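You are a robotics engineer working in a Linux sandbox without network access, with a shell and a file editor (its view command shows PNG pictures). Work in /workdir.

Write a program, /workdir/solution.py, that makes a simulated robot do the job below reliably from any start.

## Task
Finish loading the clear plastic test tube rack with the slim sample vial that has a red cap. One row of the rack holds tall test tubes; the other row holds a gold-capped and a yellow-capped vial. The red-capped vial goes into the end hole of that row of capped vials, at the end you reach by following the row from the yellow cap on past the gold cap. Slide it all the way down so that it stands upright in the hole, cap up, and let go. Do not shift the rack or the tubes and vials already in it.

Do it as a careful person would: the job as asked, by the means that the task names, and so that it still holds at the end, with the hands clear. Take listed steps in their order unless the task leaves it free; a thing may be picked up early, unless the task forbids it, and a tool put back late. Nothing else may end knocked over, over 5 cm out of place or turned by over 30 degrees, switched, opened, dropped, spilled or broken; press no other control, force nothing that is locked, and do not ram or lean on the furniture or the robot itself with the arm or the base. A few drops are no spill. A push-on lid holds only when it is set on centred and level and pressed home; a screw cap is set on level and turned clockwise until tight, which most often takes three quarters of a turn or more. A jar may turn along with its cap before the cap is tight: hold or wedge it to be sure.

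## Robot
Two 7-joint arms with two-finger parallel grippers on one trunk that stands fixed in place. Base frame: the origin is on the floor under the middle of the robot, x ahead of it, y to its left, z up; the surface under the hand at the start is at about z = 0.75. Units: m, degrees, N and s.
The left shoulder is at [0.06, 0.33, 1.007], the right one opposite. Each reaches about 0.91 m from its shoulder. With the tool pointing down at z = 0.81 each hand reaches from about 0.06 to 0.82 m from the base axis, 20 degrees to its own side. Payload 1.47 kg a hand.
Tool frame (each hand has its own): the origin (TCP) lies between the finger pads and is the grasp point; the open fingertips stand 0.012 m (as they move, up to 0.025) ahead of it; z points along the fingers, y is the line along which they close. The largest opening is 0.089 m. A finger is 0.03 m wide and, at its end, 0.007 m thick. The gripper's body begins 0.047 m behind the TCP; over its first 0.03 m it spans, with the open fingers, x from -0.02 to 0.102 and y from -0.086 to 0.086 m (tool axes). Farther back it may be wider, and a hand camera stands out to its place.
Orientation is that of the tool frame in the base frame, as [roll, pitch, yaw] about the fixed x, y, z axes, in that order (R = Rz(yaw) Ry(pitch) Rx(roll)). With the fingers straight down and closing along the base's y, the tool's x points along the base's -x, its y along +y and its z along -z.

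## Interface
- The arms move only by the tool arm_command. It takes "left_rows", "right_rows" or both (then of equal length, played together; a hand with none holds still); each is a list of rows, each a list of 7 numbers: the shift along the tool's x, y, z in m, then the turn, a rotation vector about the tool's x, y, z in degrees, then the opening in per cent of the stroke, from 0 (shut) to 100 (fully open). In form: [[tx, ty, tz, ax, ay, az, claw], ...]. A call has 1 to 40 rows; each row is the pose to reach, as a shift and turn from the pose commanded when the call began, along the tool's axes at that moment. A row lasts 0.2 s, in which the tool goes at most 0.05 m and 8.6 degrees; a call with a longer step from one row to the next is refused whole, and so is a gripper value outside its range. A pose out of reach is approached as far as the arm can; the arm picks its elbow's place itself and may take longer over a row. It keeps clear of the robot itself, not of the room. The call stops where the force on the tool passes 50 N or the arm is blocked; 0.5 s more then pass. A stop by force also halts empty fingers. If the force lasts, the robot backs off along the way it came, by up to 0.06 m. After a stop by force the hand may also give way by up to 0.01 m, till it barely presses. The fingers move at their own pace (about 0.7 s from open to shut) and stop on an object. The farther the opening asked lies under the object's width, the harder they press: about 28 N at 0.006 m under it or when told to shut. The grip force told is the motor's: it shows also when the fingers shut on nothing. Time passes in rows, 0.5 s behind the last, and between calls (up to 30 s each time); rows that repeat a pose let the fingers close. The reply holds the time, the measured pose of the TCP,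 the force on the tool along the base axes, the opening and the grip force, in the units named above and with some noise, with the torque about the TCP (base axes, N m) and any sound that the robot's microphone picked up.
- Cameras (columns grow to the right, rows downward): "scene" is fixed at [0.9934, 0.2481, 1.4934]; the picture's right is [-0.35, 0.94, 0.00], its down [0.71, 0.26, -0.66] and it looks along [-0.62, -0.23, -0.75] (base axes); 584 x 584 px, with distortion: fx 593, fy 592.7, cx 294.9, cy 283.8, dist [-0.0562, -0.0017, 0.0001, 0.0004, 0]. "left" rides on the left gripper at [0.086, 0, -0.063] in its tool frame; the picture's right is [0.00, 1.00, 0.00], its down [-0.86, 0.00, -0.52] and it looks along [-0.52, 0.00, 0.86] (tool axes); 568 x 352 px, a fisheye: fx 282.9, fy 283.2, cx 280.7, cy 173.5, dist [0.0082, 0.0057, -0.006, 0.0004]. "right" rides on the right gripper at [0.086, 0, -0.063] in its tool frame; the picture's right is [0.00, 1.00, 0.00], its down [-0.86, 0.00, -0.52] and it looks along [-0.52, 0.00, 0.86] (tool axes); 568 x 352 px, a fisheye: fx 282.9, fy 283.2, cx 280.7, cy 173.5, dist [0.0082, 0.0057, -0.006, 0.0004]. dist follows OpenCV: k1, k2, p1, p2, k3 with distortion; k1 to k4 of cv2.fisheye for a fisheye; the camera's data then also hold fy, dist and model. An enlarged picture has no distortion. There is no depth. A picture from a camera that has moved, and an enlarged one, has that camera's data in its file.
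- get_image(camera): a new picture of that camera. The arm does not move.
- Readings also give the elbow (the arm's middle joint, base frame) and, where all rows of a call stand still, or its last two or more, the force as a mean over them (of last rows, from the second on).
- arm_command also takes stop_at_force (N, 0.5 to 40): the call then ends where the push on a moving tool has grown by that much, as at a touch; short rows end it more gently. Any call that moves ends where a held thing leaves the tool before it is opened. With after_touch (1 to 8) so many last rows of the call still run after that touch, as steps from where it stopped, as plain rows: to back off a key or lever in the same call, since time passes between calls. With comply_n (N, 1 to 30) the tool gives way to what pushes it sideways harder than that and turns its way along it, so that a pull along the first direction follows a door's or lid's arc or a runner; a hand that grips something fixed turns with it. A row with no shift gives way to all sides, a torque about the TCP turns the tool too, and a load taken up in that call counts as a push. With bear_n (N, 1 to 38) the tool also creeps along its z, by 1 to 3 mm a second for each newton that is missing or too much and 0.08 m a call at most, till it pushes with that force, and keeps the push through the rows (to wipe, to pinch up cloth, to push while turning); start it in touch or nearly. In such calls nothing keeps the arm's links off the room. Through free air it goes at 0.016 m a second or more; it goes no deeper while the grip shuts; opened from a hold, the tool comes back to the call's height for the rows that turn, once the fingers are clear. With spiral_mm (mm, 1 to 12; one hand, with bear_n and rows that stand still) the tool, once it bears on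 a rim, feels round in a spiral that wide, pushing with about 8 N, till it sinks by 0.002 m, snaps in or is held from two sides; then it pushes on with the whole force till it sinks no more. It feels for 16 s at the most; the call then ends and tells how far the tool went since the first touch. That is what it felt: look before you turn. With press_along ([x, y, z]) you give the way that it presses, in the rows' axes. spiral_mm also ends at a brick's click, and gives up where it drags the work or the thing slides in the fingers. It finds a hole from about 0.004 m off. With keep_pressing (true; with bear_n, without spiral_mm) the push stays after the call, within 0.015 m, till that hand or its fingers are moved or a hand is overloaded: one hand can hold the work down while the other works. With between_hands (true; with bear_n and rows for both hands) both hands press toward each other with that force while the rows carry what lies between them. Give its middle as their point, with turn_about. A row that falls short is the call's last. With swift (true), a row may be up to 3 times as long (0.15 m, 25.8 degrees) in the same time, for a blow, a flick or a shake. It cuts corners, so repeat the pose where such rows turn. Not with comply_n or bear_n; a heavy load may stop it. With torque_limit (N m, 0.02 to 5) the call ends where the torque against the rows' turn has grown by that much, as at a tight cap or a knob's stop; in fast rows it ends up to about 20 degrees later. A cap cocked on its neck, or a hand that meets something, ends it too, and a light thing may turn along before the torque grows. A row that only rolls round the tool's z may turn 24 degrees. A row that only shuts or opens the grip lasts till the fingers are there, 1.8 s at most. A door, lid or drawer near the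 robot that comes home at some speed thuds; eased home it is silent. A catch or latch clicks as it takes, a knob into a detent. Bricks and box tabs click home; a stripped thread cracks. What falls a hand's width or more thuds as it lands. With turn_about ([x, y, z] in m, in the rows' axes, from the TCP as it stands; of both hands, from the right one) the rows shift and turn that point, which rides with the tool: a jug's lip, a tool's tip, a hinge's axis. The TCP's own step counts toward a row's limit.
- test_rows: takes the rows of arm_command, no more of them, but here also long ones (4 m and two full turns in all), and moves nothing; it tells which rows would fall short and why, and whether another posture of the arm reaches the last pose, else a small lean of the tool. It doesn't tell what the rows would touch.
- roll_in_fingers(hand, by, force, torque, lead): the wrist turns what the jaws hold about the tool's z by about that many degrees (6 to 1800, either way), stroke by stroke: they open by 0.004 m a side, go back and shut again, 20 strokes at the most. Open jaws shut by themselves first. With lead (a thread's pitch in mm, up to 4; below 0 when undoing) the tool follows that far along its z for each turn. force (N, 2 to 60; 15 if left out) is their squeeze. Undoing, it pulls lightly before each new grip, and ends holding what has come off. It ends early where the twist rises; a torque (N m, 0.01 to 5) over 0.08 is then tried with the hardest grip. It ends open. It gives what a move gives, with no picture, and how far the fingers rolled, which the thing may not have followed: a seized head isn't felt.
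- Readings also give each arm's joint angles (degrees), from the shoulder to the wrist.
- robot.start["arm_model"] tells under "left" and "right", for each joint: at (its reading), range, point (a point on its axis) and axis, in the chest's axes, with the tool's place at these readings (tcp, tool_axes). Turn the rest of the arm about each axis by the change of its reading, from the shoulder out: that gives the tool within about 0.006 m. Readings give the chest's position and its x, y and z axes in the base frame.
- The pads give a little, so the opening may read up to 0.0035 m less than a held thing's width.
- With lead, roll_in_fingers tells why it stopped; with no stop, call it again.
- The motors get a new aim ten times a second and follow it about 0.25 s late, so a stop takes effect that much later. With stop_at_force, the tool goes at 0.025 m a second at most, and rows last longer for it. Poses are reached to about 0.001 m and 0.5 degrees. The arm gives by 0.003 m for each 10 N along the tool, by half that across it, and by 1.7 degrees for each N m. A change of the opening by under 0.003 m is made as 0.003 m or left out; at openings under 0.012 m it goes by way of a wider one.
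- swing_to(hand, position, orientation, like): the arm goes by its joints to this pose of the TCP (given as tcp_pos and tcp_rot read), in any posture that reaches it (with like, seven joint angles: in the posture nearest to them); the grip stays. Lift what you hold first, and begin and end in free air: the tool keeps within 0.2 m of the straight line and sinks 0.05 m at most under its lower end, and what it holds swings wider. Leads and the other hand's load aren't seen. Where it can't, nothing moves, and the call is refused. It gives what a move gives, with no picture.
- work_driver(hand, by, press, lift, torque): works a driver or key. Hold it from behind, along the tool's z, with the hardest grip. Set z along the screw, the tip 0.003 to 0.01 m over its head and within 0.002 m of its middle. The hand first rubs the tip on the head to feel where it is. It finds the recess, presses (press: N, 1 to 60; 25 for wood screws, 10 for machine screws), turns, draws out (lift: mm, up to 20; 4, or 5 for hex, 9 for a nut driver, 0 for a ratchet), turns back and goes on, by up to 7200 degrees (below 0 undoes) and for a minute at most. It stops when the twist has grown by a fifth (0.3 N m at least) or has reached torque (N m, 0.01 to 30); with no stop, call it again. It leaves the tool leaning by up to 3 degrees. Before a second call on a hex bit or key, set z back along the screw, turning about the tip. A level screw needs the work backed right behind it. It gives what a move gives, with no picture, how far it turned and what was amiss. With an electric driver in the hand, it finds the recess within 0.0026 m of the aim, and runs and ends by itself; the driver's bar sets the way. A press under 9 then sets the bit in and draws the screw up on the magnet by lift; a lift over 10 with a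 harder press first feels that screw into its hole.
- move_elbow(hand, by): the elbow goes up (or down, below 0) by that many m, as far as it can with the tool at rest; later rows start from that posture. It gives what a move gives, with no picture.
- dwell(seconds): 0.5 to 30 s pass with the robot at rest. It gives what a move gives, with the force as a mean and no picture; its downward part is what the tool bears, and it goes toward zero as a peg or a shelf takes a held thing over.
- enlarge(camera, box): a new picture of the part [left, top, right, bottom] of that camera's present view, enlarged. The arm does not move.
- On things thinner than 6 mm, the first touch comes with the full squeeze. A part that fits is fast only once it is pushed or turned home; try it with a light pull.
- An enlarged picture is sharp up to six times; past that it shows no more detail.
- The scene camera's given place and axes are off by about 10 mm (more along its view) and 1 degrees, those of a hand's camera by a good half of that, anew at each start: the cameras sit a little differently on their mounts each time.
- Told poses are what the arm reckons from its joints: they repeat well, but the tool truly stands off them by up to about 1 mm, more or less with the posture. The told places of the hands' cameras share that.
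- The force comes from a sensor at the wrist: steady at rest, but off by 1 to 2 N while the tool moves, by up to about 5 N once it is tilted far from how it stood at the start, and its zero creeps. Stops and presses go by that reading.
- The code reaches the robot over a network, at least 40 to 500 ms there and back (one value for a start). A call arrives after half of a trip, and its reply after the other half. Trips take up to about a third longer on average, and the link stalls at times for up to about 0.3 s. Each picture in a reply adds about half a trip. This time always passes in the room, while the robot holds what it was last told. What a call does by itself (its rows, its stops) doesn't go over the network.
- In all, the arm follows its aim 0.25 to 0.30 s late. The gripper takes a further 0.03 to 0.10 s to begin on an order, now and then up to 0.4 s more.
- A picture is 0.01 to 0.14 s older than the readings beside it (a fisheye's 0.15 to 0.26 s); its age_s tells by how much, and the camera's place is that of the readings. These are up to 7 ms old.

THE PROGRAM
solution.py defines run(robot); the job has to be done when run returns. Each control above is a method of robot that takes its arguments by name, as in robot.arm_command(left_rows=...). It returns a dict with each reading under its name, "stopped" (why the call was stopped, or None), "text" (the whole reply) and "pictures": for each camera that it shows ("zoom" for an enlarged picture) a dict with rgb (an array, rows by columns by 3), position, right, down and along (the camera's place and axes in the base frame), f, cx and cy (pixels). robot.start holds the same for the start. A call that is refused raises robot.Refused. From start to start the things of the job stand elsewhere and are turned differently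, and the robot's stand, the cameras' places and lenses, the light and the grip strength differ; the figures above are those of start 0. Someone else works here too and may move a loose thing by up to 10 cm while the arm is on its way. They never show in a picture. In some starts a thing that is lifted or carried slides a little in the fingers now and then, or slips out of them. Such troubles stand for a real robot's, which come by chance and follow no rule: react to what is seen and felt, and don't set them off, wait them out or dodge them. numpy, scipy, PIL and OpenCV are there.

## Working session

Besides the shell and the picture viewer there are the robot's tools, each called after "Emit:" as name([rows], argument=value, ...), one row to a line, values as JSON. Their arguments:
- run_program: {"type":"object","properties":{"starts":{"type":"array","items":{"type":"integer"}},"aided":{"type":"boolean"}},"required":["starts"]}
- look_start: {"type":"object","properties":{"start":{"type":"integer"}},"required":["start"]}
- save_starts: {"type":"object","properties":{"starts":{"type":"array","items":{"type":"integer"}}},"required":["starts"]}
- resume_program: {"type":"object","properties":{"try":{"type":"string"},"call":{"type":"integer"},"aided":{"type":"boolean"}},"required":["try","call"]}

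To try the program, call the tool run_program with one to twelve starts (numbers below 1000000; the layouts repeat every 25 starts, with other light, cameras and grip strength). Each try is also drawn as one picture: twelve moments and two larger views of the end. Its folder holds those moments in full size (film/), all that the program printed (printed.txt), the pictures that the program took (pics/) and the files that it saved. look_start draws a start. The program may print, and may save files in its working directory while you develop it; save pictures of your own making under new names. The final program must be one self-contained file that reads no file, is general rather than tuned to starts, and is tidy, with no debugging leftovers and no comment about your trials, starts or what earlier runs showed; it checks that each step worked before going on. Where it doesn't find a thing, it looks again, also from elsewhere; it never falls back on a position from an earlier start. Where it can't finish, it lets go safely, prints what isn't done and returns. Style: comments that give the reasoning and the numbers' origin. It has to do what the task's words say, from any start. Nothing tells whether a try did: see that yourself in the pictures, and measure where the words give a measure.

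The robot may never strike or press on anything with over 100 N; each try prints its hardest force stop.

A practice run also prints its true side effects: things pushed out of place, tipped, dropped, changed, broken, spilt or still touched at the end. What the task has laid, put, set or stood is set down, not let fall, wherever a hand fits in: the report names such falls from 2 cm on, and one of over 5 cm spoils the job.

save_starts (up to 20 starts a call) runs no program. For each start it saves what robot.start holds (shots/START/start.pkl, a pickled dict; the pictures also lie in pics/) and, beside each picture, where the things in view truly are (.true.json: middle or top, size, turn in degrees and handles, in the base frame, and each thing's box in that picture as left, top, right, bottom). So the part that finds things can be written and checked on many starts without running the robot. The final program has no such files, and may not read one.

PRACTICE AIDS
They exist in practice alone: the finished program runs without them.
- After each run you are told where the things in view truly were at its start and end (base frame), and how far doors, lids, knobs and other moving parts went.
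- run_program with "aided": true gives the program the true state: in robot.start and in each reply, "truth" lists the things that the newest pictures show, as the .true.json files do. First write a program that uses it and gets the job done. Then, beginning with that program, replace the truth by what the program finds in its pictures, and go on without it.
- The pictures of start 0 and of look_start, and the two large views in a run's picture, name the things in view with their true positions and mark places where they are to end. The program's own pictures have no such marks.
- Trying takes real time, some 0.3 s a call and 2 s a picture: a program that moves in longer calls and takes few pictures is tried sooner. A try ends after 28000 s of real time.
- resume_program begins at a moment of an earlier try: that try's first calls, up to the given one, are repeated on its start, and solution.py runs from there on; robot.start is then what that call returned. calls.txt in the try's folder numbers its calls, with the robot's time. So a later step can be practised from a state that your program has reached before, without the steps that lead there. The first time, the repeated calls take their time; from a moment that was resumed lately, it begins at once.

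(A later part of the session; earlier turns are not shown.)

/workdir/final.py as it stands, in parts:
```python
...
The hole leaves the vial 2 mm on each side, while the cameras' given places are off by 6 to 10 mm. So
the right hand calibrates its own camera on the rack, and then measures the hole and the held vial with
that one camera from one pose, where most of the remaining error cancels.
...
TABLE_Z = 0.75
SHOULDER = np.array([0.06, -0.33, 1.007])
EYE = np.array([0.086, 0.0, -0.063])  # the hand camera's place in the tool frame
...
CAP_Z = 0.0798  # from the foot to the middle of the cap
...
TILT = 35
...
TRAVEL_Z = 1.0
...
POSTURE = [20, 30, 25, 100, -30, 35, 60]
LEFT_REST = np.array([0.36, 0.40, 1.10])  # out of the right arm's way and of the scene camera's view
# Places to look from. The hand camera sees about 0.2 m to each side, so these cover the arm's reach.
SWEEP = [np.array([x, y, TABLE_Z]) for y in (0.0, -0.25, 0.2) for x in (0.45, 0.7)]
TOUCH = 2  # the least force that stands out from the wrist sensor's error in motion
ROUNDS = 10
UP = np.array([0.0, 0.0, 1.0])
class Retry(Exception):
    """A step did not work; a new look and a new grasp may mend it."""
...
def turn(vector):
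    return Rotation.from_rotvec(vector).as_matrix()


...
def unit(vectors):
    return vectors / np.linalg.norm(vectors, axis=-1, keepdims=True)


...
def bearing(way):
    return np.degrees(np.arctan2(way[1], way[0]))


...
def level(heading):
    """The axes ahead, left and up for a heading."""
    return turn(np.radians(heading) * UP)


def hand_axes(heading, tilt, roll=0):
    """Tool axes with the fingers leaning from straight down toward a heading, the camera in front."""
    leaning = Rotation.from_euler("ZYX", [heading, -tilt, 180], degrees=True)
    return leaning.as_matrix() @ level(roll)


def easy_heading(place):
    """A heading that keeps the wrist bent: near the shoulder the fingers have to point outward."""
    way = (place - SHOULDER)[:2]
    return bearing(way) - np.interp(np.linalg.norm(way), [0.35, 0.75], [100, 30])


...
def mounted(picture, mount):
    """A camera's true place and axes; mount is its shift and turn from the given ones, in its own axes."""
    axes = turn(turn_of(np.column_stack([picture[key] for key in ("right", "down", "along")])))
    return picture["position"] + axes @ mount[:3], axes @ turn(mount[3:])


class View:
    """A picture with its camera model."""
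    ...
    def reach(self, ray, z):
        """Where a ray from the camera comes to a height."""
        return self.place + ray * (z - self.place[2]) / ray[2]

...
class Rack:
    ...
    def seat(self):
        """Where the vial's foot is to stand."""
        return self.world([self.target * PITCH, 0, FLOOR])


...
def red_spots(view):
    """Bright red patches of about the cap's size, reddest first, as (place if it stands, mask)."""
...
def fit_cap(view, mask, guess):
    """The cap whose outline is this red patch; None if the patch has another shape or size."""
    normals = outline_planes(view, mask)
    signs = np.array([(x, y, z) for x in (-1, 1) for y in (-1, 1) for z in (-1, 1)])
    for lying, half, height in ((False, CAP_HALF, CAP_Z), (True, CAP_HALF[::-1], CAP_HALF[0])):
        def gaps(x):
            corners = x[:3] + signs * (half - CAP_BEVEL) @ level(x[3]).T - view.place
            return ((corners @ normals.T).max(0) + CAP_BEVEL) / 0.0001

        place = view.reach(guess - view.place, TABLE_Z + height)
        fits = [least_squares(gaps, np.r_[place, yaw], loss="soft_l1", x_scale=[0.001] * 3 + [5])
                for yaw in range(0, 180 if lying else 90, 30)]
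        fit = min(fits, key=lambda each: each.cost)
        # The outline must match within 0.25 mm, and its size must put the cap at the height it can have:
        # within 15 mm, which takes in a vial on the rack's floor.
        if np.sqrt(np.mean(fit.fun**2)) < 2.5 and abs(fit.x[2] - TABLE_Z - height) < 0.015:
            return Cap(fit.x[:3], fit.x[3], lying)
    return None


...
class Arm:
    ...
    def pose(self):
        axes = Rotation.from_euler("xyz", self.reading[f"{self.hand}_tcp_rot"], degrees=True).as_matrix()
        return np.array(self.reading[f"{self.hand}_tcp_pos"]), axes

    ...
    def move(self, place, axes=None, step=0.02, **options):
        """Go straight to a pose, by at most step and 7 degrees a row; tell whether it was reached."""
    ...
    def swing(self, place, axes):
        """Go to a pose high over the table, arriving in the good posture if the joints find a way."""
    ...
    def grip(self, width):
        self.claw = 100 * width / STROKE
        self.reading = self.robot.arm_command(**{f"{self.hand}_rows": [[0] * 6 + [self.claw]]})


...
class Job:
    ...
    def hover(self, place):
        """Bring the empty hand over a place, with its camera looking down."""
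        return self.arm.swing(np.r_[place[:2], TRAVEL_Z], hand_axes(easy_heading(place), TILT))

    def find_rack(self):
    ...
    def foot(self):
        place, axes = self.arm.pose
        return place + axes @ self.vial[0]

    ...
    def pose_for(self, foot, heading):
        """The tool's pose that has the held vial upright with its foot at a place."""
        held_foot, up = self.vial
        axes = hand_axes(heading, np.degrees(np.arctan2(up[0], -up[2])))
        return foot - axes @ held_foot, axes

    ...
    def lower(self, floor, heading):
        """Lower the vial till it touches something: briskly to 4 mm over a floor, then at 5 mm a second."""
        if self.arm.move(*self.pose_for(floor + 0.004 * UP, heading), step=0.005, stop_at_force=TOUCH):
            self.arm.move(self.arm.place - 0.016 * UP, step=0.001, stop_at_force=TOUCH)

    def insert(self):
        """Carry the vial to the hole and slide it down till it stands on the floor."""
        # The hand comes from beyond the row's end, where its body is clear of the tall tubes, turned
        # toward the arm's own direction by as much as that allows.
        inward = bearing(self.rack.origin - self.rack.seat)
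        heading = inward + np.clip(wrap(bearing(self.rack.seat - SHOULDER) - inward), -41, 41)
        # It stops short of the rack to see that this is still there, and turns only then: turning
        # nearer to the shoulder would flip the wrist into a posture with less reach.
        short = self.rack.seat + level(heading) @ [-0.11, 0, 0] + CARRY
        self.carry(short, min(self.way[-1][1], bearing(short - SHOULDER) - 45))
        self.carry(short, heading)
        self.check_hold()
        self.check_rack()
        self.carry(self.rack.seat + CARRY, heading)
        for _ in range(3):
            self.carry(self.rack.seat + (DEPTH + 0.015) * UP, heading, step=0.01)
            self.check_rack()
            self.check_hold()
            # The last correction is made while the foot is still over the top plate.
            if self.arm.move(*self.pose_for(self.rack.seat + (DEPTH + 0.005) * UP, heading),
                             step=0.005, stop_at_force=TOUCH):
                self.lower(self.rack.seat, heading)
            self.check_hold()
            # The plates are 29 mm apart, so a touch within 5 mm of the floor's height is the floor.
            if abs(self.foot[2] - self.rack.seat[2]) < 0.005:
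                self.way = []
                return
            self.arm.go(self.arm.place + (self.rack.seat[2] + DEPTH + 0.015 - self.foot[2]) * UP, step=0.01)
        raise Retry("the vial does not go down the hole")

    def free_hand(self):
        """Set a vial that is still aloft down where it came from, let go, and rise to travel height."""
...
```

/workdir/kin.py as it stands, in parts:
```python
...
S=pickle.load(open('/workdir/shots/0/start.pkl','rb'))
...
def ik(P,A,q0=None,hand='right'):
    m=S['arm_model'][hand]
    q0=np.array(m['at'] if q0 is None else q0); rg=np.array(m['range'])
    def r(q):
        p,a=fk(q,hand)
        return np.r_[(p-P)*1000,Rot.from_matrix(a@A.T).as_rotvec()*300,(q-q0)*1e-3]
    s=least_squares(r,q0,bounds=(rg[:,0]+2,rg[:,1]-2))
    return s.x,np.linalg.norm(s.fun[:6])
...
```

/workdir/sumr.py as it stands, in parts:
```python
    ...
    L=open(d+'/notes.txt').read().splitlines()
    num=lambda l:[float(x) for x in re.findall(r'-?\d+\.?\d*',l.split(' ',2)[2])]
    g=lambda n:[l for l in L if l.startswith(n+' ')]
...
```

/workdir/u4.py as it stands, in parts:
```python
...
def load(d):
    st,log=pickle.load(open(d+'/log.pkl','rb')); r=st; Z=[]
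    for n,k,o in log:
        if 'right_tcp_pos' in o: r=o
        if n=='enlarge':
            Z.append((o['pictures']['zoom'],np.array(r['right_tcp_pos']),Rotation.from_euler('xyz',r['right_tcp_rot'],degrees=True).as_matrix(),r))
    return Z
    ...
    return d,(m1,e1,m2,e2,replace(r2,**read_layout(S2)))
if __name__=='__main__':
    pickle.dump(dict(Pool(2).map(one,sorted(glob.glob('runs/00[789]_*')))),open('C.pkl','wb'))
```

```bash
cd /workdir && sed -n 1,75p runs/011_start200/notes.txt | grep '^  #' | cut -c1-260; grep -E '^  #(2[5-9]|3[0-9]) ' runs/011_start1014/notes.txt runs/011_start107/notes.txt -h | cut -c1-120; grep -E 'cap_marks|slide' runs/011_start1014/notes.txt
```

```text
  #1 arm_c 2.700 [0.3714, -0.1246, 1.094] [  60  -22  -21  116   -8   84 -139] [0.0, 0.0, 0.0] 0.089  
  #2 arm_c 3.600 [0.3714, -0.1246, 1.0941] [  60  -22  -21  116   -8   84 -139] [0.0, 0.1, 0.2] 0.089  
  #4 swing 14.600 [0.6854, 0.066, 1.0051] [  8  32  29  89 -28  24  46] [-0.1, 0.0, 0.0] 0.089  
  #6 swing 19.600 [0.7255, 0.0237, 1.0336] [17 33 14 76 -7 37 69] [0.1, -0.2, 0.1] 0.089  
  #8 swing 25.200 [0.7175, 0.0843, 0.9989] [ -4  52  59  73 -64  41  27] [-0.2, 0.2, -0.1] 0.089  
  #10 arm_c 29.700 [0.7177, 0.084, 0.9987] [ -4  52  59  73 -64  41  27] [0.0, 0.1, -0.1] 0.050  
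  #11 swing 31.900 [0.5694, -0.0566, 1.0003] [ 42  11  -4 105 -39  58  90] [0.0, 0.3, 0.2] 0.050  
  #14 arm_c 33.300 [0.5693, -0.0565, 1.0] [ 42  11  -4 105 -39  58  90] [-0.1, 0.1, 0.2] 0.050  
  #15 arm_c 35.200 [0.5667, -0.045, 0.9642] [ 46  33  -7  76 -28  87 119] [0.1, 0.1, -0.1] 0.050  
  #17 arm_c 39.300 [0.567, -0.046, 0.8886] [ 46  37  -6  82 -29  78 123] [0.0, -0.1, 0.2] 0.050  
  #19 arm_c 42.000 [0.5671, -0.0456, 0.8443] [ 46  40  -7  84 -29  73 126] [0.1, 0.2, 0.3] 0.050  
  #21 arm_c 43.400 [0.567, -0.0456, 0.8444] [ 46  40  -7  84 -29  73 126] [0.2, 0.3, 0.3] 0.022  
  #22 arm_c 44.500 [0.567, -0.0456, 0.8444] [ 46  40  -7  84 -29  73 126] [0.0, 0.2, 0.2] 0.014  
  #24 arm_c 46.600 [0.5668, -0.045, 0.9437] [ 47  34  -7  78 -28  84 120] [0.2, 0.2, -0.1] 0.014  
  #26 arm_c 48.700 [0.6609, -0.0358, 0.9491] [ 40  66  -9  24 -25 102 105] [0.1, -0.1, -0.1] 0.014  
  #27 arm_c 50.500 [0.5678, -0.0451, 0.9453] [ 45  34  -5  78 -29  85 120] [0.2, 0.0, 0.5] 0.014  
  #28 arm_c 55.200 [0.5674, -0.0452, 0.8487] [ 45  40  -5  84 -30  74 126] [0.0, 0.1, 0.2] 0.014  
  #29 arm_c 57.500 [0.5677, -0.0447, 0.8443] [ 45  40  -5  84 -30  74 126] [0.0, 0.0, 1.1] 0.014 stopped in row 8 (right hand): the force on the tool changed by as much as was asked; the  
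  #30 arm_c 58.600 [0.5676, -0.0448, 0.8442] [ 45  40  -5  84 -30  74 126] [0.1, 0.1, 0.3] 0.024  
  #31 arm_c 60.900 [0.5589, -0.0182, 0.9149] [ 47  38  -5  76 -28  84 123] [-0.1, 0.0, 0.0] 0.024  
  #32 arm_c 62.600 [0.5585, -0.0187, 1.0] [ 48  36  -6  66 -28  94 117] [-0.1, 0.1, 0.2] 0.024  
  #33 arm_c 63.900 [0.5587, -0.0183, 0.9998] [ 48  36  -6  66 -28  95 117] [0.0, 0.3, 0.2] 0.050  
  #34 swing 65.500 [0.5691, -0.0508, 1.0003] [ 42  12  -2 105 -39  58  90] [0.1, 0.3, 0.1] 0.050  
  #37 arm_c 66.900 [0.5691, -0.051, 1.0001] [ 42  12  -2 105 -39  58  90] [0.1, 0.1, 0.0] 0.050  
  #38 arm_c 69.000 [0.5674, -0.0438, 0.9633] [ 46  34  -6  75 -28  87 119] [0.1, 0.2, 0.5] 0.050  
  #40 arm_c 73.000 [0.5678, -0.0444, 0.889] [ 45  37  -6  82 -29  78 123] [0.0, 0.2, 0.3] 0.050  
  #42 arm_c 75.800 [0.5674, -0.0445, 0.8433] [ 45  40  -6  84 -30  73 126] [-0.1, 0.2, 0.1] 0.050  
  #44 arm_c 77.400 [0.5674, -0.0447, 0.8436] [ 45  40  -6  84 -30  73 126] [0.0, 0.3, 0.3] 0.022  
  #45 arm_c 78.500 [0.5674, -0.0447, 0.8436] [ 45  40  -6  84 -30  73 126] [-0.1, 0.3, 0.2] 0.014  
  #47 arm_c 80.500 [0.5675, -0.0448, 0.9435] [ 46  34  -6  78 -28  84 120] [0.2, 0.1, -0.3] 0.014  
  #49 arm_c 82.700 [0.662, -0.037, 0.9478] [ 41  66 -13  24 -22 101 105] [0.3, -0.2, -0.4] 0.014  
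  #50 arm_c 84.400 [0.5665, -0.0439, 0.9446] [ 48  34  -9  78 -27  84 119] [0.2, 0.4, -0.1] 0.014  
  #51 arm_c 89.100 [0.5666, -0.0438, 0.8485] [ 48  40  -9  84 -27  73 124] [0.0, 0.1, 0.1] 0.014  
  #52 arm_c 91.600 [0.567, -0.0434, 0.8434] [ 48  40  -9  84 -27  73 125] [-0.1, 0.2, 0.9] 0.014 stopped in row 9 (right hand): the force on the tool changed by as much as was asked; the  
  #53 arm_c 92.700 [0.567, -0.0434, 0.8434] [ 48  40  -9  84 -27  73 125] [-0.1, 0.2, 0.2] 0.024  
  #54 arm_c 95.000 [0.5576, -0.0172, 0.9138] [ 50  38  -9  76 -26  83 122] [-0.2, 0.1, -0.1] 0.024  
  #55 arm_c 96.800 [0.5582, -0.017, 0.9999] [ 50  36  -9  65 -26  94 116] [-0.1, 0.6, -0.2] 0.024  
  #56 arm_c 97.800 [0.5585, -0.0173, 1.0003] [ 50  36  -9  65 -26  94 116] [-0.1, 0.2, 0.2] 0.050  
  #57 swing 100.300 [0.5688, -0.0498, 0.9992] [ 45  12  -6 105 -38  57  90] [-0.1, 0.2, 0.0] 0.050  
  #60 arm_c 101.700 [0.5688, -0.0498, 0.9993] [ 45  12  -6 104 -38  57  90] [-0.1, 0.2, 0.1] 0.050  
  #61 arm_c 103.800 [0.5658, -0.0433, 0.9637] [ 48  34  -9  75 -27  87 118] [0.0, 0.4, 0.3] 0.050  
  #63 arm_c 108.600 [0.5664, -0.0434, 0.8889] [ 48  37  -9  82 -27  78 122] [-0.2, 0.0, 0.1] 0.050  
  #65 arm_c 111.400 [0.5666, -0.0433, 0.8438] [ 46  40  -7  84 -29  73 126] [0.0, 0.2, 0.4] 0.050  
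  #67 arm_c 112.800 [0.5665, -0.0431, 0.8438] [ 46  40  -7  84 -29  73 126] [0.1, 0.2, 0.3] 0.022  
  #68 arm_c 113.900 [0.5665, -0.0431, 0.8439] [ 46  40  -7  84 -29  73 126] [0.1, 0.2, 0.3] 0.014  
  #26 arm_c 49.100 [0.6944, -0.0804, 0.9495] [ 16  57  44  48 -69  98 110] [-0.1, -0.4, -0.4] 0.014  
  #27 arm_c 53.000 [0.6925, -0.094, 0.9495] [-42  58  78 100 -63  39   7] [0.1, -0.1, 0.1] 0.014  
  #30 arm_c 55.200 [0.7709, -0.0155, 0.9523] [-16  66  71  67 -61  49   0] [0.4, -0.1, 0.0] 0.014  
  #31 arm_c 56.400 [0.7706, -0.0144, 0.926] [-16  67  70  69 -62  46   1] [0.2, -0.2, 0.1] 0.014  
  #34 arm_c 58.000 [0.7706, -0.0146, 0.9155] [-16  68  69  69 -62  45   1] [0.2, -0.3, 0.2] 0.014  
  #35 arm_c 61.000 [0.771, -0.0148, 0.8557] [-16  72  66  70 -66  40   3] [0.3, -0.3, 0.4] 0.014  
  #36 arm_c 63.400 [0.7712, -0.0146, 0.8516] [-16  73  65  70 -66  39   3] [0.2, -0.3, 0.9] 0.014 stopped in row 9 (righ
  #38 arm_c 64.600 [0.7712, -0.0146, 0.8515] [-16  73  65  70 -66  39   3] [0.1, -0.2, 0.1] 0.024  
  #39 arm_c 66.800 [0.7506, -0.035, 0.9226] [-23  64  70  78 -62  43   3] [0.3, -0.7, 0.0] 0.024  
  #26 arm_c 49.200 [0.6916, -0.0346, 0.9513] [ 35  32  -5  86 -36  46  73] [0.4, 0.3, 0.2] 0.013  
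  #27 arm_c 52.100 [0.6921, -0.0404, 0.9509] [-10  32  38  99  -9  24 -20] [0.1, -0.2, 0.0] 0.013  
  #30 arm_c 55.300 [0.7703, 0.0373, 0.9506] [  8  52  30  61 -15  38 -15] [0.0, -0.1, -0.2] 0.013  
  #31 arm_c 56.700 [0.7703, 0.0376, 0.9237] [  8  54  29  63 -15  35 -15] [-0.2, -0.1, 0.0] 0.013  
  #34 arm_c 58.800 [0.7704, 0.0376, 0.9142] [  8  54  29  64 -16  34 -15] [0.3, 0.0, 0.1] 0.013  
  #35 arm_c 62.000 [0.7704, 0.0379, 0.8551] [  9  59  27  66 -16  27 -16] [0.2, 0.4, -0.3] 0.013  
  #36 arm_c 64.400 [0.7706, 0.0379, 0.851] [  9  59  27  66 -16  27 -16] [-0.1, 0.1, 0.7] 0.013 stopped in row 8 (right 
  #38 arm_c 66.000 [0.7706, 0.0379, 0.8508] [  9  59  27  66 -16  27 -16] [0.2, 0.2, -0.2] 0.024  
  #39 arm_c 68.600 [0.7496, 0.0175, 0.9218] [  4  47  30  76 -14  29 -15] [0.4, 0.0, 0.1] 0.024  
cap_marks 23 [-6.45  9.58 -6.27  6.58]
cap_marks 23 [-6.45  9.58 -6.27  6.58]
slide_of 23 [0. 0. 0.]
cap_marks 25 [-6.59  9.62 -6.46  6.71]
slide_of 25 [0.6  2.67 0.63]
cap_marks 28 [-6.62  9.58 -6.34  6.48]
slide_of 28 [-0.25 -0.16 -0.65]
cap_marks 33 [-6.61  9.57 -6.38  6.46]
slide_of 33 [-0.2  -0.06 -0.54]
cap_marks 37 [-6.63  9.57 -6.38  6.45]
slide_of 37 [-0.25 -0.14 -0.64]
```

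```bash
cd /workdir && cat > u7.py <<'E'
from kin import *
from final import hand_axes,SHOULDER,POSTURE
print(S['arm_model']['right']['range'])
for z,tilt in ((0.845,35),(1.0,35),(0.845,70)):
    print('z',z,'tilt',tilt,' rel heading:',list(range(-140,61,20)))
    for dist in (0.3,0.35,0.45,0.55,0.6,0.65,0.7,0.75,0.8,0.85):
        row=[]
        for rel in range(-140,61,20):
            b=30; P=np.array([SHOULDER[0]+dist*np.cos(np.radians(b)),SHOULDER[1]+dist*np.sin(np.radians(b)),z])
            q,e=ik(P,hand_axes(b+rel,tilt),POSTURE)
            row.append('%3d/%-4d'%(q[3],q[5]) if e<1 else '   --   ')
        print(dist,*row)
E
python u7.py
```

```text
[[-175.0, 175.0], [-116.0, 118.0], [-175.0, 175.0], [-3.0, 181.0], [-175.0, 175.0], [-95.0, 178.0], [-175.0, 175.0]]
z 0.845 tilt 35  rel heading: [-140, -120, -100, -80, -60, -40, -20, 0, 20, 40, 60]
0.3 135/73   141/68   149/59   158/47   168/33   177/16   178/5    178/30   166/-11  173/37   165/50  
0.35 124/76   131/70   139/62   149/50   158/34   165/16   164/5    175/-18  168/-11  164/27   157/42  
0.45 100/83   108/76   119/66   129/55   138/41   145/24   146/8    139/-2   148/-7   146/17   139/36  
0.55  65/95    80/84    94/72   107/59   118/44   125/28   128/12   132/-7   132/0    127/18   119/36  
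0.6    --     59/91    79/76    94/61   106/46   114/30   119/13   122/0    121/5    117/21   108/38  
0.65    --       --     57/82    79/64    93/48   103/31   108/15   111/5    110/10   105/24    95/41  
0.7    --       --       --     58/71    78/51    90/34    97/19    99/11    98/16    91/29    79/45  
0.75    --       --       --       --     57/58    74/39    82/24    85/17    83/22    75/34    58/53  
0.8    --       --       --       --       --     50/47    63/31    67/25    64/29    51/43      --   
0.85    --       --       --       --       --       --       --     31/39      --       --       --   
z 1.0 tilt 35  rel heading: [-140, -120, -100, -80, -60, -40, -20, 0, 20, 40, 60]
0.3 121/97   128/90   137/81   146/71   155/61   163/52   169/46   171/43   169/45   164/50   156/58  
0.35 112/95   119/91   128/81   138/68   148/56   157/44   163/35   165/32   163/34   158/41   149/52  
0.45  86/104   96/96   108/85   120/70   131/54   141/37   147/25   150/20   148/23   142/33   100/-64 
0.55  40/119   64/104   82/90    98/75   111/58   121/40   128/24   132/17   128/25   121/40   111/56  
0.6    --     22/116   64/94    84/78    99/61   110/43   117/27   121/19   116/31   110/42   100/55  
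0.65    --       --     25/106   67/81    85/64    97/46   105/31   109/23   106/29    98/42    87/56  
0.7    --       --       --     36/90    68/68    83/50    92/35    95/28    93/32    84/44    69/61  
0.75    --       --       --       --     38/76    65/55    76/41    79/34    76/38    66/50    39/72  
0.8    --       --       --       --       --     22/67    53/49    58/43    53/47    22/67      --   
0.85    --       --       --       --       --       --       --       --       --       --       --   
z 0.845 tilt 70  rel heading: [-140, -120, -100, -80, -60, -40, -20, 0, 20, 40, 60]
0.3 110/104  120/99   132/93   145/86   159/76   173/60      --       --    178/-92  164/-62  144/-62 
0.35  97/108  109/101  123/94   138/86   152/77   166/64   175/54      --    171/-89  158/-64  137/-62 
0.45  63/120   84/106  103/94   120/85   136/76   149/65   157/55   159/-87  156/-78  141/-60  117/-62 
0.55    --     34/120   76/96   100/83   118/73   131/63   138/-65  142/-71  137/-66  120/-53   91/-65 
0.6    --       --     56/100   87/81   107/70   121/61   128/52   133/-64  127/-60  107/-49   72/-69 
0.65    --       --       --     72/81    95/67   110/58   118/49   122/-57  116/-54   92/-48   32/-77 
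0.7    --       --       --     49/83    82/63    98/54   106/46   111/-51  103/-47   70/-50     --   
0.75    --       --       --       --     64/61    84/49    92/41    98/-43   88/-39     --       --   
0.8    --       --       --       --     32/64    67/42    76/35    82/-35   67/-28   71/17    36/54  
0.85    --       --       --       --       --     41/38    54/24    61/-25   56/-4    46/26      --   
```

```bash
cd /workdir && python - <<'E'
s=open('final.py').read()
def rep(a,b):
    global s
    assert s.count(a)==1,(s.count(a),a)
    s=s.replace(a,b)
rep('''    """A heading that keeps the wrist bent: near the shoulder the fingers have to point outward."""
    way = (place - SHOULDER)[:2]
    return bearing(way) - np.interp(np.linalg.norm(way), [0.35, 0.75], [100, 30])
''','''    """A heading for the hand from which it can turn 45 degrees either way, by the arm's model.

    Near the shoulder the fingers have to point to the arm's own side, far out they point away from it.
    """
    way = (place - SHOULDER)[:2]
    return bearing(way) - np.interp(np.linalg.norm(way), [0.35, 0.55, 0.75], [100, 65, 10])
''')
rep('''        # It stops short of the rack to see that this is still there, and turns only then: turning
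        # nearer to the shoulder would flip the wrist into a posture with less reach.
''','''        # It stops short of the rack to see that this is still there, and turns toward the row only then:
        # turning nearer to the shoulder would flip the wrist into a posture with less reach.
''')
rep("min(self.way[-1][1], bearing(short - SHOULDER) - 45))","bearing(short - SHOULDER) - 45)")
rep('''# Places to look from. The hand camera sees about 0.2 m to each side, so these cover the arm's reach.
SWEEP = [np.array([x, y, TABLE_Z]) for y in (0.0, -0.25, 0.2) for x in (0.45, 0.7)]
''','''# Places to look from. The hand camera sees 0.2 m or more to each side, so these cover the arm's reach.
SWEEP = [np.array([x, y, TABLE_Z]) for y in (0.0, -0.25, 0.2) for x in (0.45, 0.7)]
''')
rep('''        """Bring the empty hand over a place, with its camera looking down."""
        return self.arm.swing(np.r_[place[:2], TRAVEL_Z], hand_axes(easy_heading(place), TILT))
''','''        """Bring the empty hand over a place, or as near as it easily reaches, its camera looking down."""
        way = (place - SHOULDER)[:2]
        over = SHOULDER[:2] + unit(way) * np.clip(np.linalg.norm(way), 0.35, 0.75)
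        return self.arm.swing(np.r_[over, TRAVEL_Z], hand_axes(easy_heading(place), TILT))
''')
rep('''briskly to 4 mm over a floor, then at 5 mm a second."""
        if self.arm.move(*self.pose_for(floor + 0.004 * UP, heading), step=0.005, stop_at_force=TOUCH):
            self.arm.move(self.arm.place - 0.016 * UP''','''briskly to 6 mm over a floor, then at 5 mm a second."""
        if self.arm.move(*self.pose_for(floor + 0.006 * UP, heading), step=0.005, stop_at_force=TOUCH):
            self.arm.move(self.arm.place - 0.02 * UP''')
rep('''so a touch within 5 mm of the floor's height is the floor.
            if abs(self.foot[2] - self.rack.seat[2]) < 0.005:''','''so a touch within 8 mm of the floor's height is the floor.
            if abs(self.foot[2] - self.rack.seat[2]) < 0.008:''')
open('final.py','w').write(s)
E
cat > fault.py <<'E'

# ---- fault injection
import os, re
_F = {"n": 0}
def _fault(job):
    return _FAULTS[int(round(job.robot.start["right_tcp_pos"][2] * 1e4)) % len(_FAULTS)]
def _once(job, name):
    f = _fault(job)
    if f[0] == name and not _F.get(name):
        _F[name] = True; print("FAULT", f); return f
_lift = Job.lift
def lift(job, heading):
    arm = job.arm
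    f = _once(job, "slide")
    if f:
        arm.grip(0.022)
        spin = turn(np.radians(f[3]) * arm.axes[:, 1]); cap = job.home + CAP_Z * UP
        arm.move(cap + spin @ (arm.place - cap) + level(heading) @ [f[1], 0, f[2]], spin @ arm.axes, step=0.005)
        arm.grip(0)
    f = _once(job, "move")
    if f:
        old = job.home.copy(); _lift(job, heading)
        job.way = []; job.carry(old + [f[1], f[2], 0.1], heading); job.free_hand(); job.last_seen = old
        raise Retry("(moved)")
    _lift(job, heading)
Job.lift = lift
_carry = Job.carry
def carry(job, foot, heading, **k):
    arm = job.arm
    f = _once(job, "drop")
    if f:
        p, a = job.pose_for(foot, heading)
        arm.move(arm.place + f[1] * (p - arm.place))
        rows = [[*(arm.axes.T @ level(f[2]) @ [0.02 * i, 0, 0]).tolist(), 0, 0, 0, 40] for i in (1, 2, 3, 3)]
        arm.reading = job.robot.arm_command(right_rows=rows); arm.place = arm.pose[0]
        arm.grip(0)
    _carry(job, foot, heading, **k)
Job.carry = carry
_look = Job.look
def look(job, camera):
    v = _look(job, camera)
    if _fault(job)[0] == "blind" and camera != "right":
        _once(job, "blind"); v.rgb *= 0
    return v
Job.look = look
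_find = Job.find_cap
def find_cap(job):
    if _fault(job)[0] == "blind" and not _F.get("lost"): _F["lost"] = 1; job.last_seen = None
    f = _once(job, "rack")
    if f: job.rack = replace(job.rack, origin=job.rack.origin + job.rack.axes @ f[1:])
    return _find(job)
Job.find_cap = find_cap
_check = Job.check_hold
def check_hold(job, view=None):
    _check(job, view)
    f = _fault(job)
    if f[0] == "miss" and len(job.way) >= 5 and _F["n"] < f[2]:
        _once(job, "miss"); _F["n"] += 1
        job.vial = (job.vial[0] + [0, f[1], 0], job.vial[1])
Job.check_hold = check_hold
E
cat > mk.sh <<'E'
#!/bin/bash
cd /workdir; cat final.py dev.py > solution.py
if [ -n "$1" ]; then cat fault.py >> solution.py; echo "_FAULTS = $1" >> solution.py; fi
python -c "import solution"
E
chmod +x mk.sh; ./mk.sh '[("drop",0.0,0),("drop",0.3,90),("drop",0.5,200)]'
```

```text
(no output)
```

Emit:
run_program(starts=[200,201,202,203], aided=true)

```text
start 200: the program ran to its end; ended at 304 s after 403 calls; force stops 0; side effects: none; picture: runs/012_start200/film.png
truly, at the start (base frame, m): red-capped sample vial middle [0.569, -0.051, 0.789], turned -73.0 degrees; front left rack hole top [0.774, 0.04, 0.757], turned 86.0 degrees; square sample cap middle [0.569, -0.051, 0.831], turned -73.0 degrees; test tube middle [0.752, 0.142, 0.832], turned 90.0 degrees; test tube middle [0.75, 0.117, 0.832], turned 90.0 degrees; test tube middle [0.753, 0.167, 0.832], turned 90.0 degrees; test tube middle [0.748, 0.092, 0.832], turned 90.0 degrees; test tube middle [0.746, 0.067, 0.832], turned 90.0 degrees; square sample cap middle [0.781, 0.14, 0.842], turned 86.0 degrees; wide sample cap middle [0.777, 0.09, 0.82], turned 90.0 degrees; test tube rack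 middle [0.763, 0.104, 0.786], turned 86.0 degrees; yellow-capped sample vial middle [0.781, 0.14, 0.798], turned 86.0 degrees; toner cap middle [0.751, -0.264, 0.918], turned 178.0 degrees; gold-capped sample vial middle [0.777, 0.09, 0.787], turned 90.0 degrees; white wiping cloth middle [0.625, 0.42, 0.754], its own corners [[0.688, 0.364, 0.754], [0.67, 0.492, 0.754], [0.561, 0.477, 0.754], [0.579, 0.348, 0.755]], 100% lying open; large storage basket middle [0.626, 0.482, 0.83], turned 89.0 degrees
truly, at the end (base frame, m): red-capped sample vial middle [0.537, -0.005, 0.757], turned 124.0 degrees; front left rack hole top [0.774, 0.04, 0.757], turned 86.0 degrees; square sample cap middle [0.514, 0.029, 0.757], turned 124.0 degrees; test tube middle [0.746, 0.067, 0.832], turned 90.0 degrees; test tube middle [0.748, 0.092, 0.832], turned 90.0 degrees; test tube middle [0.75, 0.117, 0.832], turned 90.0 degrees; test tube middle [0.752, 0.142, 0.832], turned 90.0 degrees; wide sample cap middle [0.777, 0.09, 0.82], turned 90.0 degrees; test tube middle [0.753, 0.167, 0.832], turned 90.0 degrees; square sample cap middle [0.781, 0.14, 0.842], turned 86.0 degrees; dropper cap middle [0.797, 0.0, 0.806], turned 125.0 degrees; flacon cap middle [0.733, -0.071, 0.764], turned 84.0 degrees; test tube rack middle [0.763, 0.104, 0.786], turned 86.0 degrees; gold-capped sample vial middle [0.777, 0.09, 0.787], turned 90.0 degrees; dropper cap middle [0.816, 0.035, 0.804], turned 120.0 degrees; yellow-capped sample vial middle [0.781, 0.14, 0.798], turned 86.0 degrees
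truly, parts that move: silver button slides from 0 (shut) to 3 (open) mm: -0 at the start, -0 to -0 on the way, -0 at the end
FAULT ('drop', 0.0, 0)
Beginning again: the cap is no longer between the fingers.
Beginning again: the vial is not where it was.
Beginning again: the vial is not where it was.
Beginning again: the vial is not where it was.
Beginning again: the vial is not where it was.
Beginning again: the vial is not where it was.
Beginning again: the vial is not where it was.
Beginning again: the vial is not where it was.
Beginning again: the vial is not where it was.
Beginning again: the vial is not where it was.
Not done: the red-capped vial is not in its hole; 10 attempts were not enough.

start 201: the program ran to its end; ended at 104 s after 71 calls; force stops 0; side effects: none; picture: runs/012_start201/film.png
truly, at the start (base frame, m): red-capped sample vial middle [0.372, -0.048, 0.789], turned -155.0 degrees; front left rack hole top [0.724, 0.04, 0.757], turned 86.0 degrees; square sample cap middle [0.372, -0.048, 0.831], turned -155.0 degrees; toner cap middle [0.701, -0.264, 0.918], turned 178.0 degrees; toner bottle middle [0.701, -0.264, 0.835], turned 178.0 degrees; flacon cap middle [0.679, -0.179, 0.764], turned 93.0 degrees; flacon cap middle [0.683, -0.071, 0.764], turned 84.0 degrees; test tube middle [0.702, 0.142, 0.832], turned 90.0 degrees; test tube middle [0.703, 0.167, 0.832], turned 90.0 degrees; test tube middle [0.7, 0.117, 0.832], turned 90.0 degrees; test tube middle [0.698, 0.092, 0.832], turned 90.0 degrees; sample cap middle [0.733, -0.239, 0.815], turned 90.0 degrees; test tube middle [0.696, 0.067, 0.832], turned 90.0 degrees; square sample cap middle [0.731, 0.14, 0.842], turned 86.0 degrees; sample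 cap middle [0.742, -0.261, 0.814], turned 90.0 degrees; dropper cap middle [0.747, 0.0, 0.806], turned 125.0 degrees
truly, at the end (base frame, m): red-capped sample vial middle [0.724, 0.04, 0.796], turned -45.0 degrees; front left rack hole top [0.724, 0.04, 0.757], turned 86.0 degrees; square sample cap middle [0.724, 0.04, 0.838], turned -45.0 degrees; test tube middle [0.696, 0.067, 0.832], turned 90.0 degrees; dropper cap middle [0.747, 0.0, 0.806], turned 125.0 degrees; test tube middle [0.698, 0.092, 0.832], turned 90.0 degrees; dropper cap middle [0.766, 0.035, 0.804], turned 120.0 degrees; wide sample cap middle [0.727, 0.09, 0.82], turned 90.0 degrees; test tube middle [0.7, 0.117, 0.832], turned 90.0 degrees; square sample cap middle [0.731, 0.14, 0.842], turned 86.0 degrees; test tube middle [0.702, 0.142, 0.832], turned 90.0 degrees; test tube middle [0.703, 0.167, 0.832], turned 90.0 degrees; dropper bottle middle [0.747, 0.0, 0.785], turned 125.0 degrees; gold-capped sample vial middle [0.727, 0.09, 0.787], turned 90.0 degrees; dropper bottle middle [0.766, 0.035, 0.783], turned 120.0 degrees; test tube rack middle [0.713, 0.104, 0.786], turned 86.0 degrees
FAULT ('drop', 0.0, 0)
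Beginning again: the cap is no longer between the fingers.
Done: the red-capped vial stands in the end hole, and the rack is where it was.

start 202: the program ran to its end; ended at 108 s after 78 calls; force stops 0; side effects: none; picture: runs/012_start202/film.png
truly, at the start (base frame, m): red-capped sample vial middle [0.381, -0.04, 0.789], turned 136.0 degrees; front left rack hole top [0.724, 0.04, 0.757], turned 86.0 degrees; square sample cap middle [0.381, -0.04, 0.831], turned 136.0 degrees; toner cap middle [0.701, -0.264, 0.918], turned 178.0 degrees; test tube middle [0.702, 0.142, 0.832], turned 90.0 degrees; test tube middle [0.7, 0.117, 0.832], turned 90.0 degrees; test tube middle [0.703, 0.167, 0.832], turned 90.0 degrees; test tube middle [0.698, 0.092, 0.832], turned 90.0 degrees; test tube middle [0.696, 0.067, 0.832], turned 90.0 degrees; toner bottle middle [0.701, -0.264, 0.835], turned 178.0 degrees; square sample cap middle [0.731, 0.14, 0.842], turned 86.0 degrees
truly, at the end (base frame, m): red-capped sample vial middle [0.5, 0.013, 0.757], turned 135.0 degrees; front left rack hole top [0.724, 0.04, 0.757], turned 86.0 degrees; test tube middle [0.702, 0.142, 0.832], turned 90.0 degrees; test tube middle [0.703, 0.167, 0.832], turned 90.0 degrees; test tube middle [0.7, 0.117, 0.832], turned 90.0 degrees; square sample cap middle [0.731, 0.14, 0.842], turned 86.0 degrees; test tube middle [0.698, 0.092, 0.832], turned 90.0 degrees; test tube middle [0.696, 0.067, 0.832], turned 90.0 degrees; wide sample cap middle [0.727, 0.09, 0.82], turned 90.0 degrees; yellow-capped sample vial middle [0.731, 0.14, 0.798], turned 86.0 degrees; test tube rack middle [0.713, 0.104, 0.786], turned 86.0 degrees; gold-capped sample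 vial middle [0.727, 0.09, 0.787], turned 90.0 degrees; dropper cap middle [0.766, 0.034, 0.804], turned 120.0 degrees; dropper cap middle [0.746, -0.001, 0.806], turned 125.0 degrees; black overcap middle [0.768, 0.087, 0.759], turned 83.0 degrees; dropper bottle middle [0.766, 0.034, 0.783], turned 120.0 degrees
truly, parts that move: silver button slides from 0 (shut) to 3 (open) mm: -0 at the start, -0 to -0 on the way, -0 at the end
FAULT ('drop', 0.5, 200)
Beginning again: the cap is no longer between the fingers.
Not done: the red-capped vial is not in its hole; the vial is nowhere to be seen standing or lying flat on the table.

start 203: the program ran to its end; ended at 116 s after 71 calls; force stops 0; side effects: none; picture: runs/012_start203/film.png
truly, at the start (base frame, m): red-capped sample vial middle [0.375, -0.02, 0.789], turned -46.0 degrees; front left rack hole top [0.724, 0.04, 0.757], turned 86.0 degrees; square sample cap middle [0.375, -0.02, 0.831], turned -46.0 degrees; test tube middle [0.703, 0.167, 0.832], turned 90.0 degrees; test tube middle [0.702, 0.142, 0.832], turned 90.0 degrees; test tube middle [0.7, 0.117, 0.832], turned 90.0 degrees; test tube middle [0.698, 0.092, 0.832], turned 90.0 degrees; test tube middle [0.696, 0.067, 0.832], turned 90.0 degrees; square sample cap middle [0.731, 0.14, 0.842], turned 86.0 degrees; large storage basket middle [0.576, 0.482, 0.83], turned 89.0 degrees; toner cap middle [0.701, -0.264, 0.918], turned 178.0 degrees; white wiping cloth middle [0.575, 0.42, 0.754], its own corners [[0.638, 0.364, 0.754], [0.62, 0.492, 0.754], [0.511, 0.477, 0.754], [0.529, 0.348, 0.755]], 100% lying open; wide sample cap middle [0.727, 0.09, 0.82], turned 90.0 degrees; yellow-capped sample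 vial middle [0.731, 0.14, 0.798], turned 86.0 degrees; test tube rack middle [0.713, 0.104, 0.786], turned 86.0 degrees; slim glass vial middle [0.73, 0.346, 0.819], turned 88.0 degrees
truly, at the end (base frame, m): red-capped sample vial middle [0.724, 0.041, 0.796], turned 45.0 degrees; front left rack hole top [0.724, 0.04, 0.757], turned 86.0 degrees; square sample cap middle [0.724, 0.041, 0.838], turned 45.0 degrees; test tube middle [0.696, 0.067, 0.832], turned 90.0 degrees; dropper cap middle [0.747, 0.0, 0.806], turned 125.0 degrees; test tube middle [0.698, 0.092, 0.832], turned 90.0 degrees; dropper cap middle [0.766, 0.035, 0.804], turned 120.0 degrees; wide sample cap middle [0.727, 0.09, 0.82], turned 90.0 degrees; test tube middle [0.7, 0.117, 0.832], turned 90.0 degrees; square sample cap middle [0.731, 0.14, 0.842], turned 86.0 degrees; test tube middle [0.702, 0.142, 0.832], turned 90.0 degrees; test tube middle [0.703, 0.167, 0.832], turned 90.0 degrees; dropper bottle middle [0.747, 0.0, 0.785], turned 125.0 degrees; gold-capped sample vial middle [0.727, 0.09, 0.787], turned 90.0 degrees; dropper bottle middle [0.766, 0.035, 0.783], turned 120.0 degrees; test tube rack middle [0.713, 0.104, 0.786], turned 86.0 degrees
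FAULT ('drop', 0.3, 90)
Beginning again: the cap is no longer between the fingers.
Done: the red-capped vial stands in the end hole, and the rack is where it was.
```

```bash
cd /workdir && for s in 200 202; do echo == $s; grep -E '^(fit_cap|lying|  REF)' runs/012_start$s/notes.txt | sed -n 5,22p | cut -c1-150; done; grep -E '^(fit_cap|lying|lower)' runs/012_start201/notes.txt | cut -c1-100; cat > pk.py <<'E'
import pickle,sys
from PIL import Image,ImageDraw
ims=[]
for a in sys.argv[2:]:
    d,ii=a.split(':'); st,log=pickle.load(open('runs/'+d+'/log.pkl','rb'))
    for i in ii.split(','):
        n,k,o=log[int(i)-1]
        if not o.get('pictures'): print(d,i,n,'no picture'); continue
        p=list(o['pictures'].values())[0]; im=Image.fromarray(p['rgb']); im.thumbnail((400,400)); ImageDraw.Draw(im).text((3,3),d[4:]+':'+i,fill=(0,255,0)); ims.append(im)
c=int(sys.argv[1]); W=Image.new('RGB',(400*c,400*((len(ims)+c-1)//c)))
for k,i in enumerate(ims): W.paste(i,(k%c*400,k//c*400))
W.save('pics/m1.png')
E
python - <<'E'
import pickle
for s in (200,202):
    st,log=pickle.load(open(f'/workdir/runs/012_start{s}/log.pkl','rb'))
    print(s,[(i+1,n[:3]+k.get('camera','')[:1]) for i,(n,k,o) in enumerate(log) if 28<i<66 and n in('enlarge','get_image')])
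E
```

```text
== 200
fit_cap 38 None
fit_cap 42 None
fit_cap 46 None
fit_cap 50 None
fit_cap 53 None
fit_cap 57 None
fit_cap 60 None
fit_cap 64 None
fit_cap 73 [514.8   23.29 746.69] 123.632 True
fit_cap 75 None
fit_cap 79 None
fit_cap 83 None
fit_cap 87 None
fit_cap 91 None
fit_cap 94 None
fit_cap 98 None
fit_cap 101 None
fit_cap 105 None
== 202
fit_cap 38 None
fit_cap 42 None
fit_cap 46 None
fit_cap 50 None
fit_cap 55 None
fit_cap 58 None
fit_cap 62 None
fit_cap 71 None
fit_cap 75 None
fit_cap 13 [371.91 -48.57 830.11] 25.050 False
fit_cap 16 [372.06 -47.91 829.75] 25.202 False
fit_cap 18 [372.2  -47.74 830.72] 25.204 False
fit_cap 20 [372.08 -47.45 830.  ] 25.192 False
fit_cap 42 [380.21 -50.62 829.76] 25.299 False
fit_cap 45 [379.57 -50.26 830.39] 25.493 False
fit_cap 47 [380.26 -50.11 829.56] 25.475 False
fit_cap 49 [380.02 -50.03 829.42] 25.369 False
lower 65 [ 0.27 -0.35 -0.48]
fit_cap 71 [725.27  39.63 833.49] 45.149 False
200 [(31, 'enlr'), (37, 'getr'), (38, 'enlr'), (39, 'getr'), (41, 'getr'), (42, 'enlr'), (43, 'gets'), (45, 'getr'), (46, 'enlr'), (47, 'getl'), (49, 'getr'), (50, 'enlr'), (52, 'getr'), (53, 'enlr'), (54, 'getr'), (56, 'getr'), (57, 'enlr'), (59, 'getr'), (60, 'enlr'), (61, 'getr'), (63, 'getr'), (64, 'enlr'), (66, 'getr')]
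202 [(31, 'enlr'), (37, 'getr'), (38, 'enlr'), (39, 'getr'), (41, 'getr'), (42, 'enlr'), (43, 'gets'), (45, 'getr'), (46, 'enlr'), (47, 'getl'), (49, 'getr'), (50, 'enlr'), (52, 'getr'), (54, 'getr'), (55, 'enlr'), (57, 'getr'), (58, 'enlr'), (59, 'getr'), (61, 'getr'), (62, 'enlr'), (64, 'getr'), (65, 'getr')]
```

```bash
cd /workdir && python pk.py 4 012_start200:37,38,73,75 012_start202:37,38,55,58 && cat > u8.py <<'E'
import pickle,sys,re,inspect,final
from final import *
np.set_printoptions(precision=2,suppress=True,linewidth=200)
src=inspect.getsource(final.fit_cap).replace("        # The outline must","        print('   ',lying,fit.x[:3]*1000,round(fit.x[3],1),np.sqrt(np.mean(fit.fun**2)).round(2))\n        # The outline must")
exec(src)
def views(d):
    st,log=pickle.load(open(f'runs/{d}/log.pkl','rb')); r=st
    l=[x for x in open(f'runs/{d}/notes.txt') if x.startswith('calibrate')][0]
    m=np.array([float(x) for x in re.findall(r'-?\d+\.?\d*',l)][1:7]); m=np.r_[m[:3]/1000,np.radians(m[3:])]
    V={}
    for i,(n,k,o) in enumerate(log):
        if 'right_tcp_pos' in o: r=o
        if n=='enlarge': V[i+1]=View({**o['pictures']['zoom'],'position':r['right_tcp_pos']+Rotation.from_euler('xyz',r['right_tcp_rot'],degrees=True).apply(EYE)},m)
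    return V
if __name__=='__main__':
  for d,ii in (('012_start200',(38,53,57,73,75)),('012_start202',(38,55,58,62))):
    V=views(d)
    for i in ii:
        print(d,i)
        for p,mask in red_spots(V[i]): fit_cap(V[i],mask,p)
E
python u8.py
```

```text
012_start200 38
    False [520.05  26.11 765.81] 31.4 18.71
    True [499.95  32.75 734.09] 123.1 12.32
012_start200 53
    False [506.47  18.14 820.9 ] 23.3 11.85
    True [515.28  30.12 742.41] 124.6 3.6
012_start200 57
    False [518.08  23.35 819.32] 36.2 6.11
    True [512.68  30.52 738.3 ] 121.8 4.13
012_start200 73
    False [511.03  45.7  789.  ] 32.1 8.16
    True [514.78  23.27 746.7 ] 123.6 2.11
012_start200 75
    False [519.57  24.04 821.19] 37.3 7.35
    True [511.6   29.5  738.57] 122.0 4.06
012_start202 38
    False [549.7   28.7  804.59] 23.6 17.38
    True [523.26  45.28 741.63] 44.8 2.91
012_start202 55
    False [531.83  35.75 829.36] 55.0 11.46
    True [527.88  43.38 738.24] 44.7 2.11
012_start202 58
    False [551.18  38.16 792.63] 32.6 15.83
    True [520.69  44.96 739.87] 45.8 2.0
012_start202 62
    False [542.21  37.81 819.91] 36.1 12.11
    True [525.8   42.02 740.72] 44.6 2.45
```

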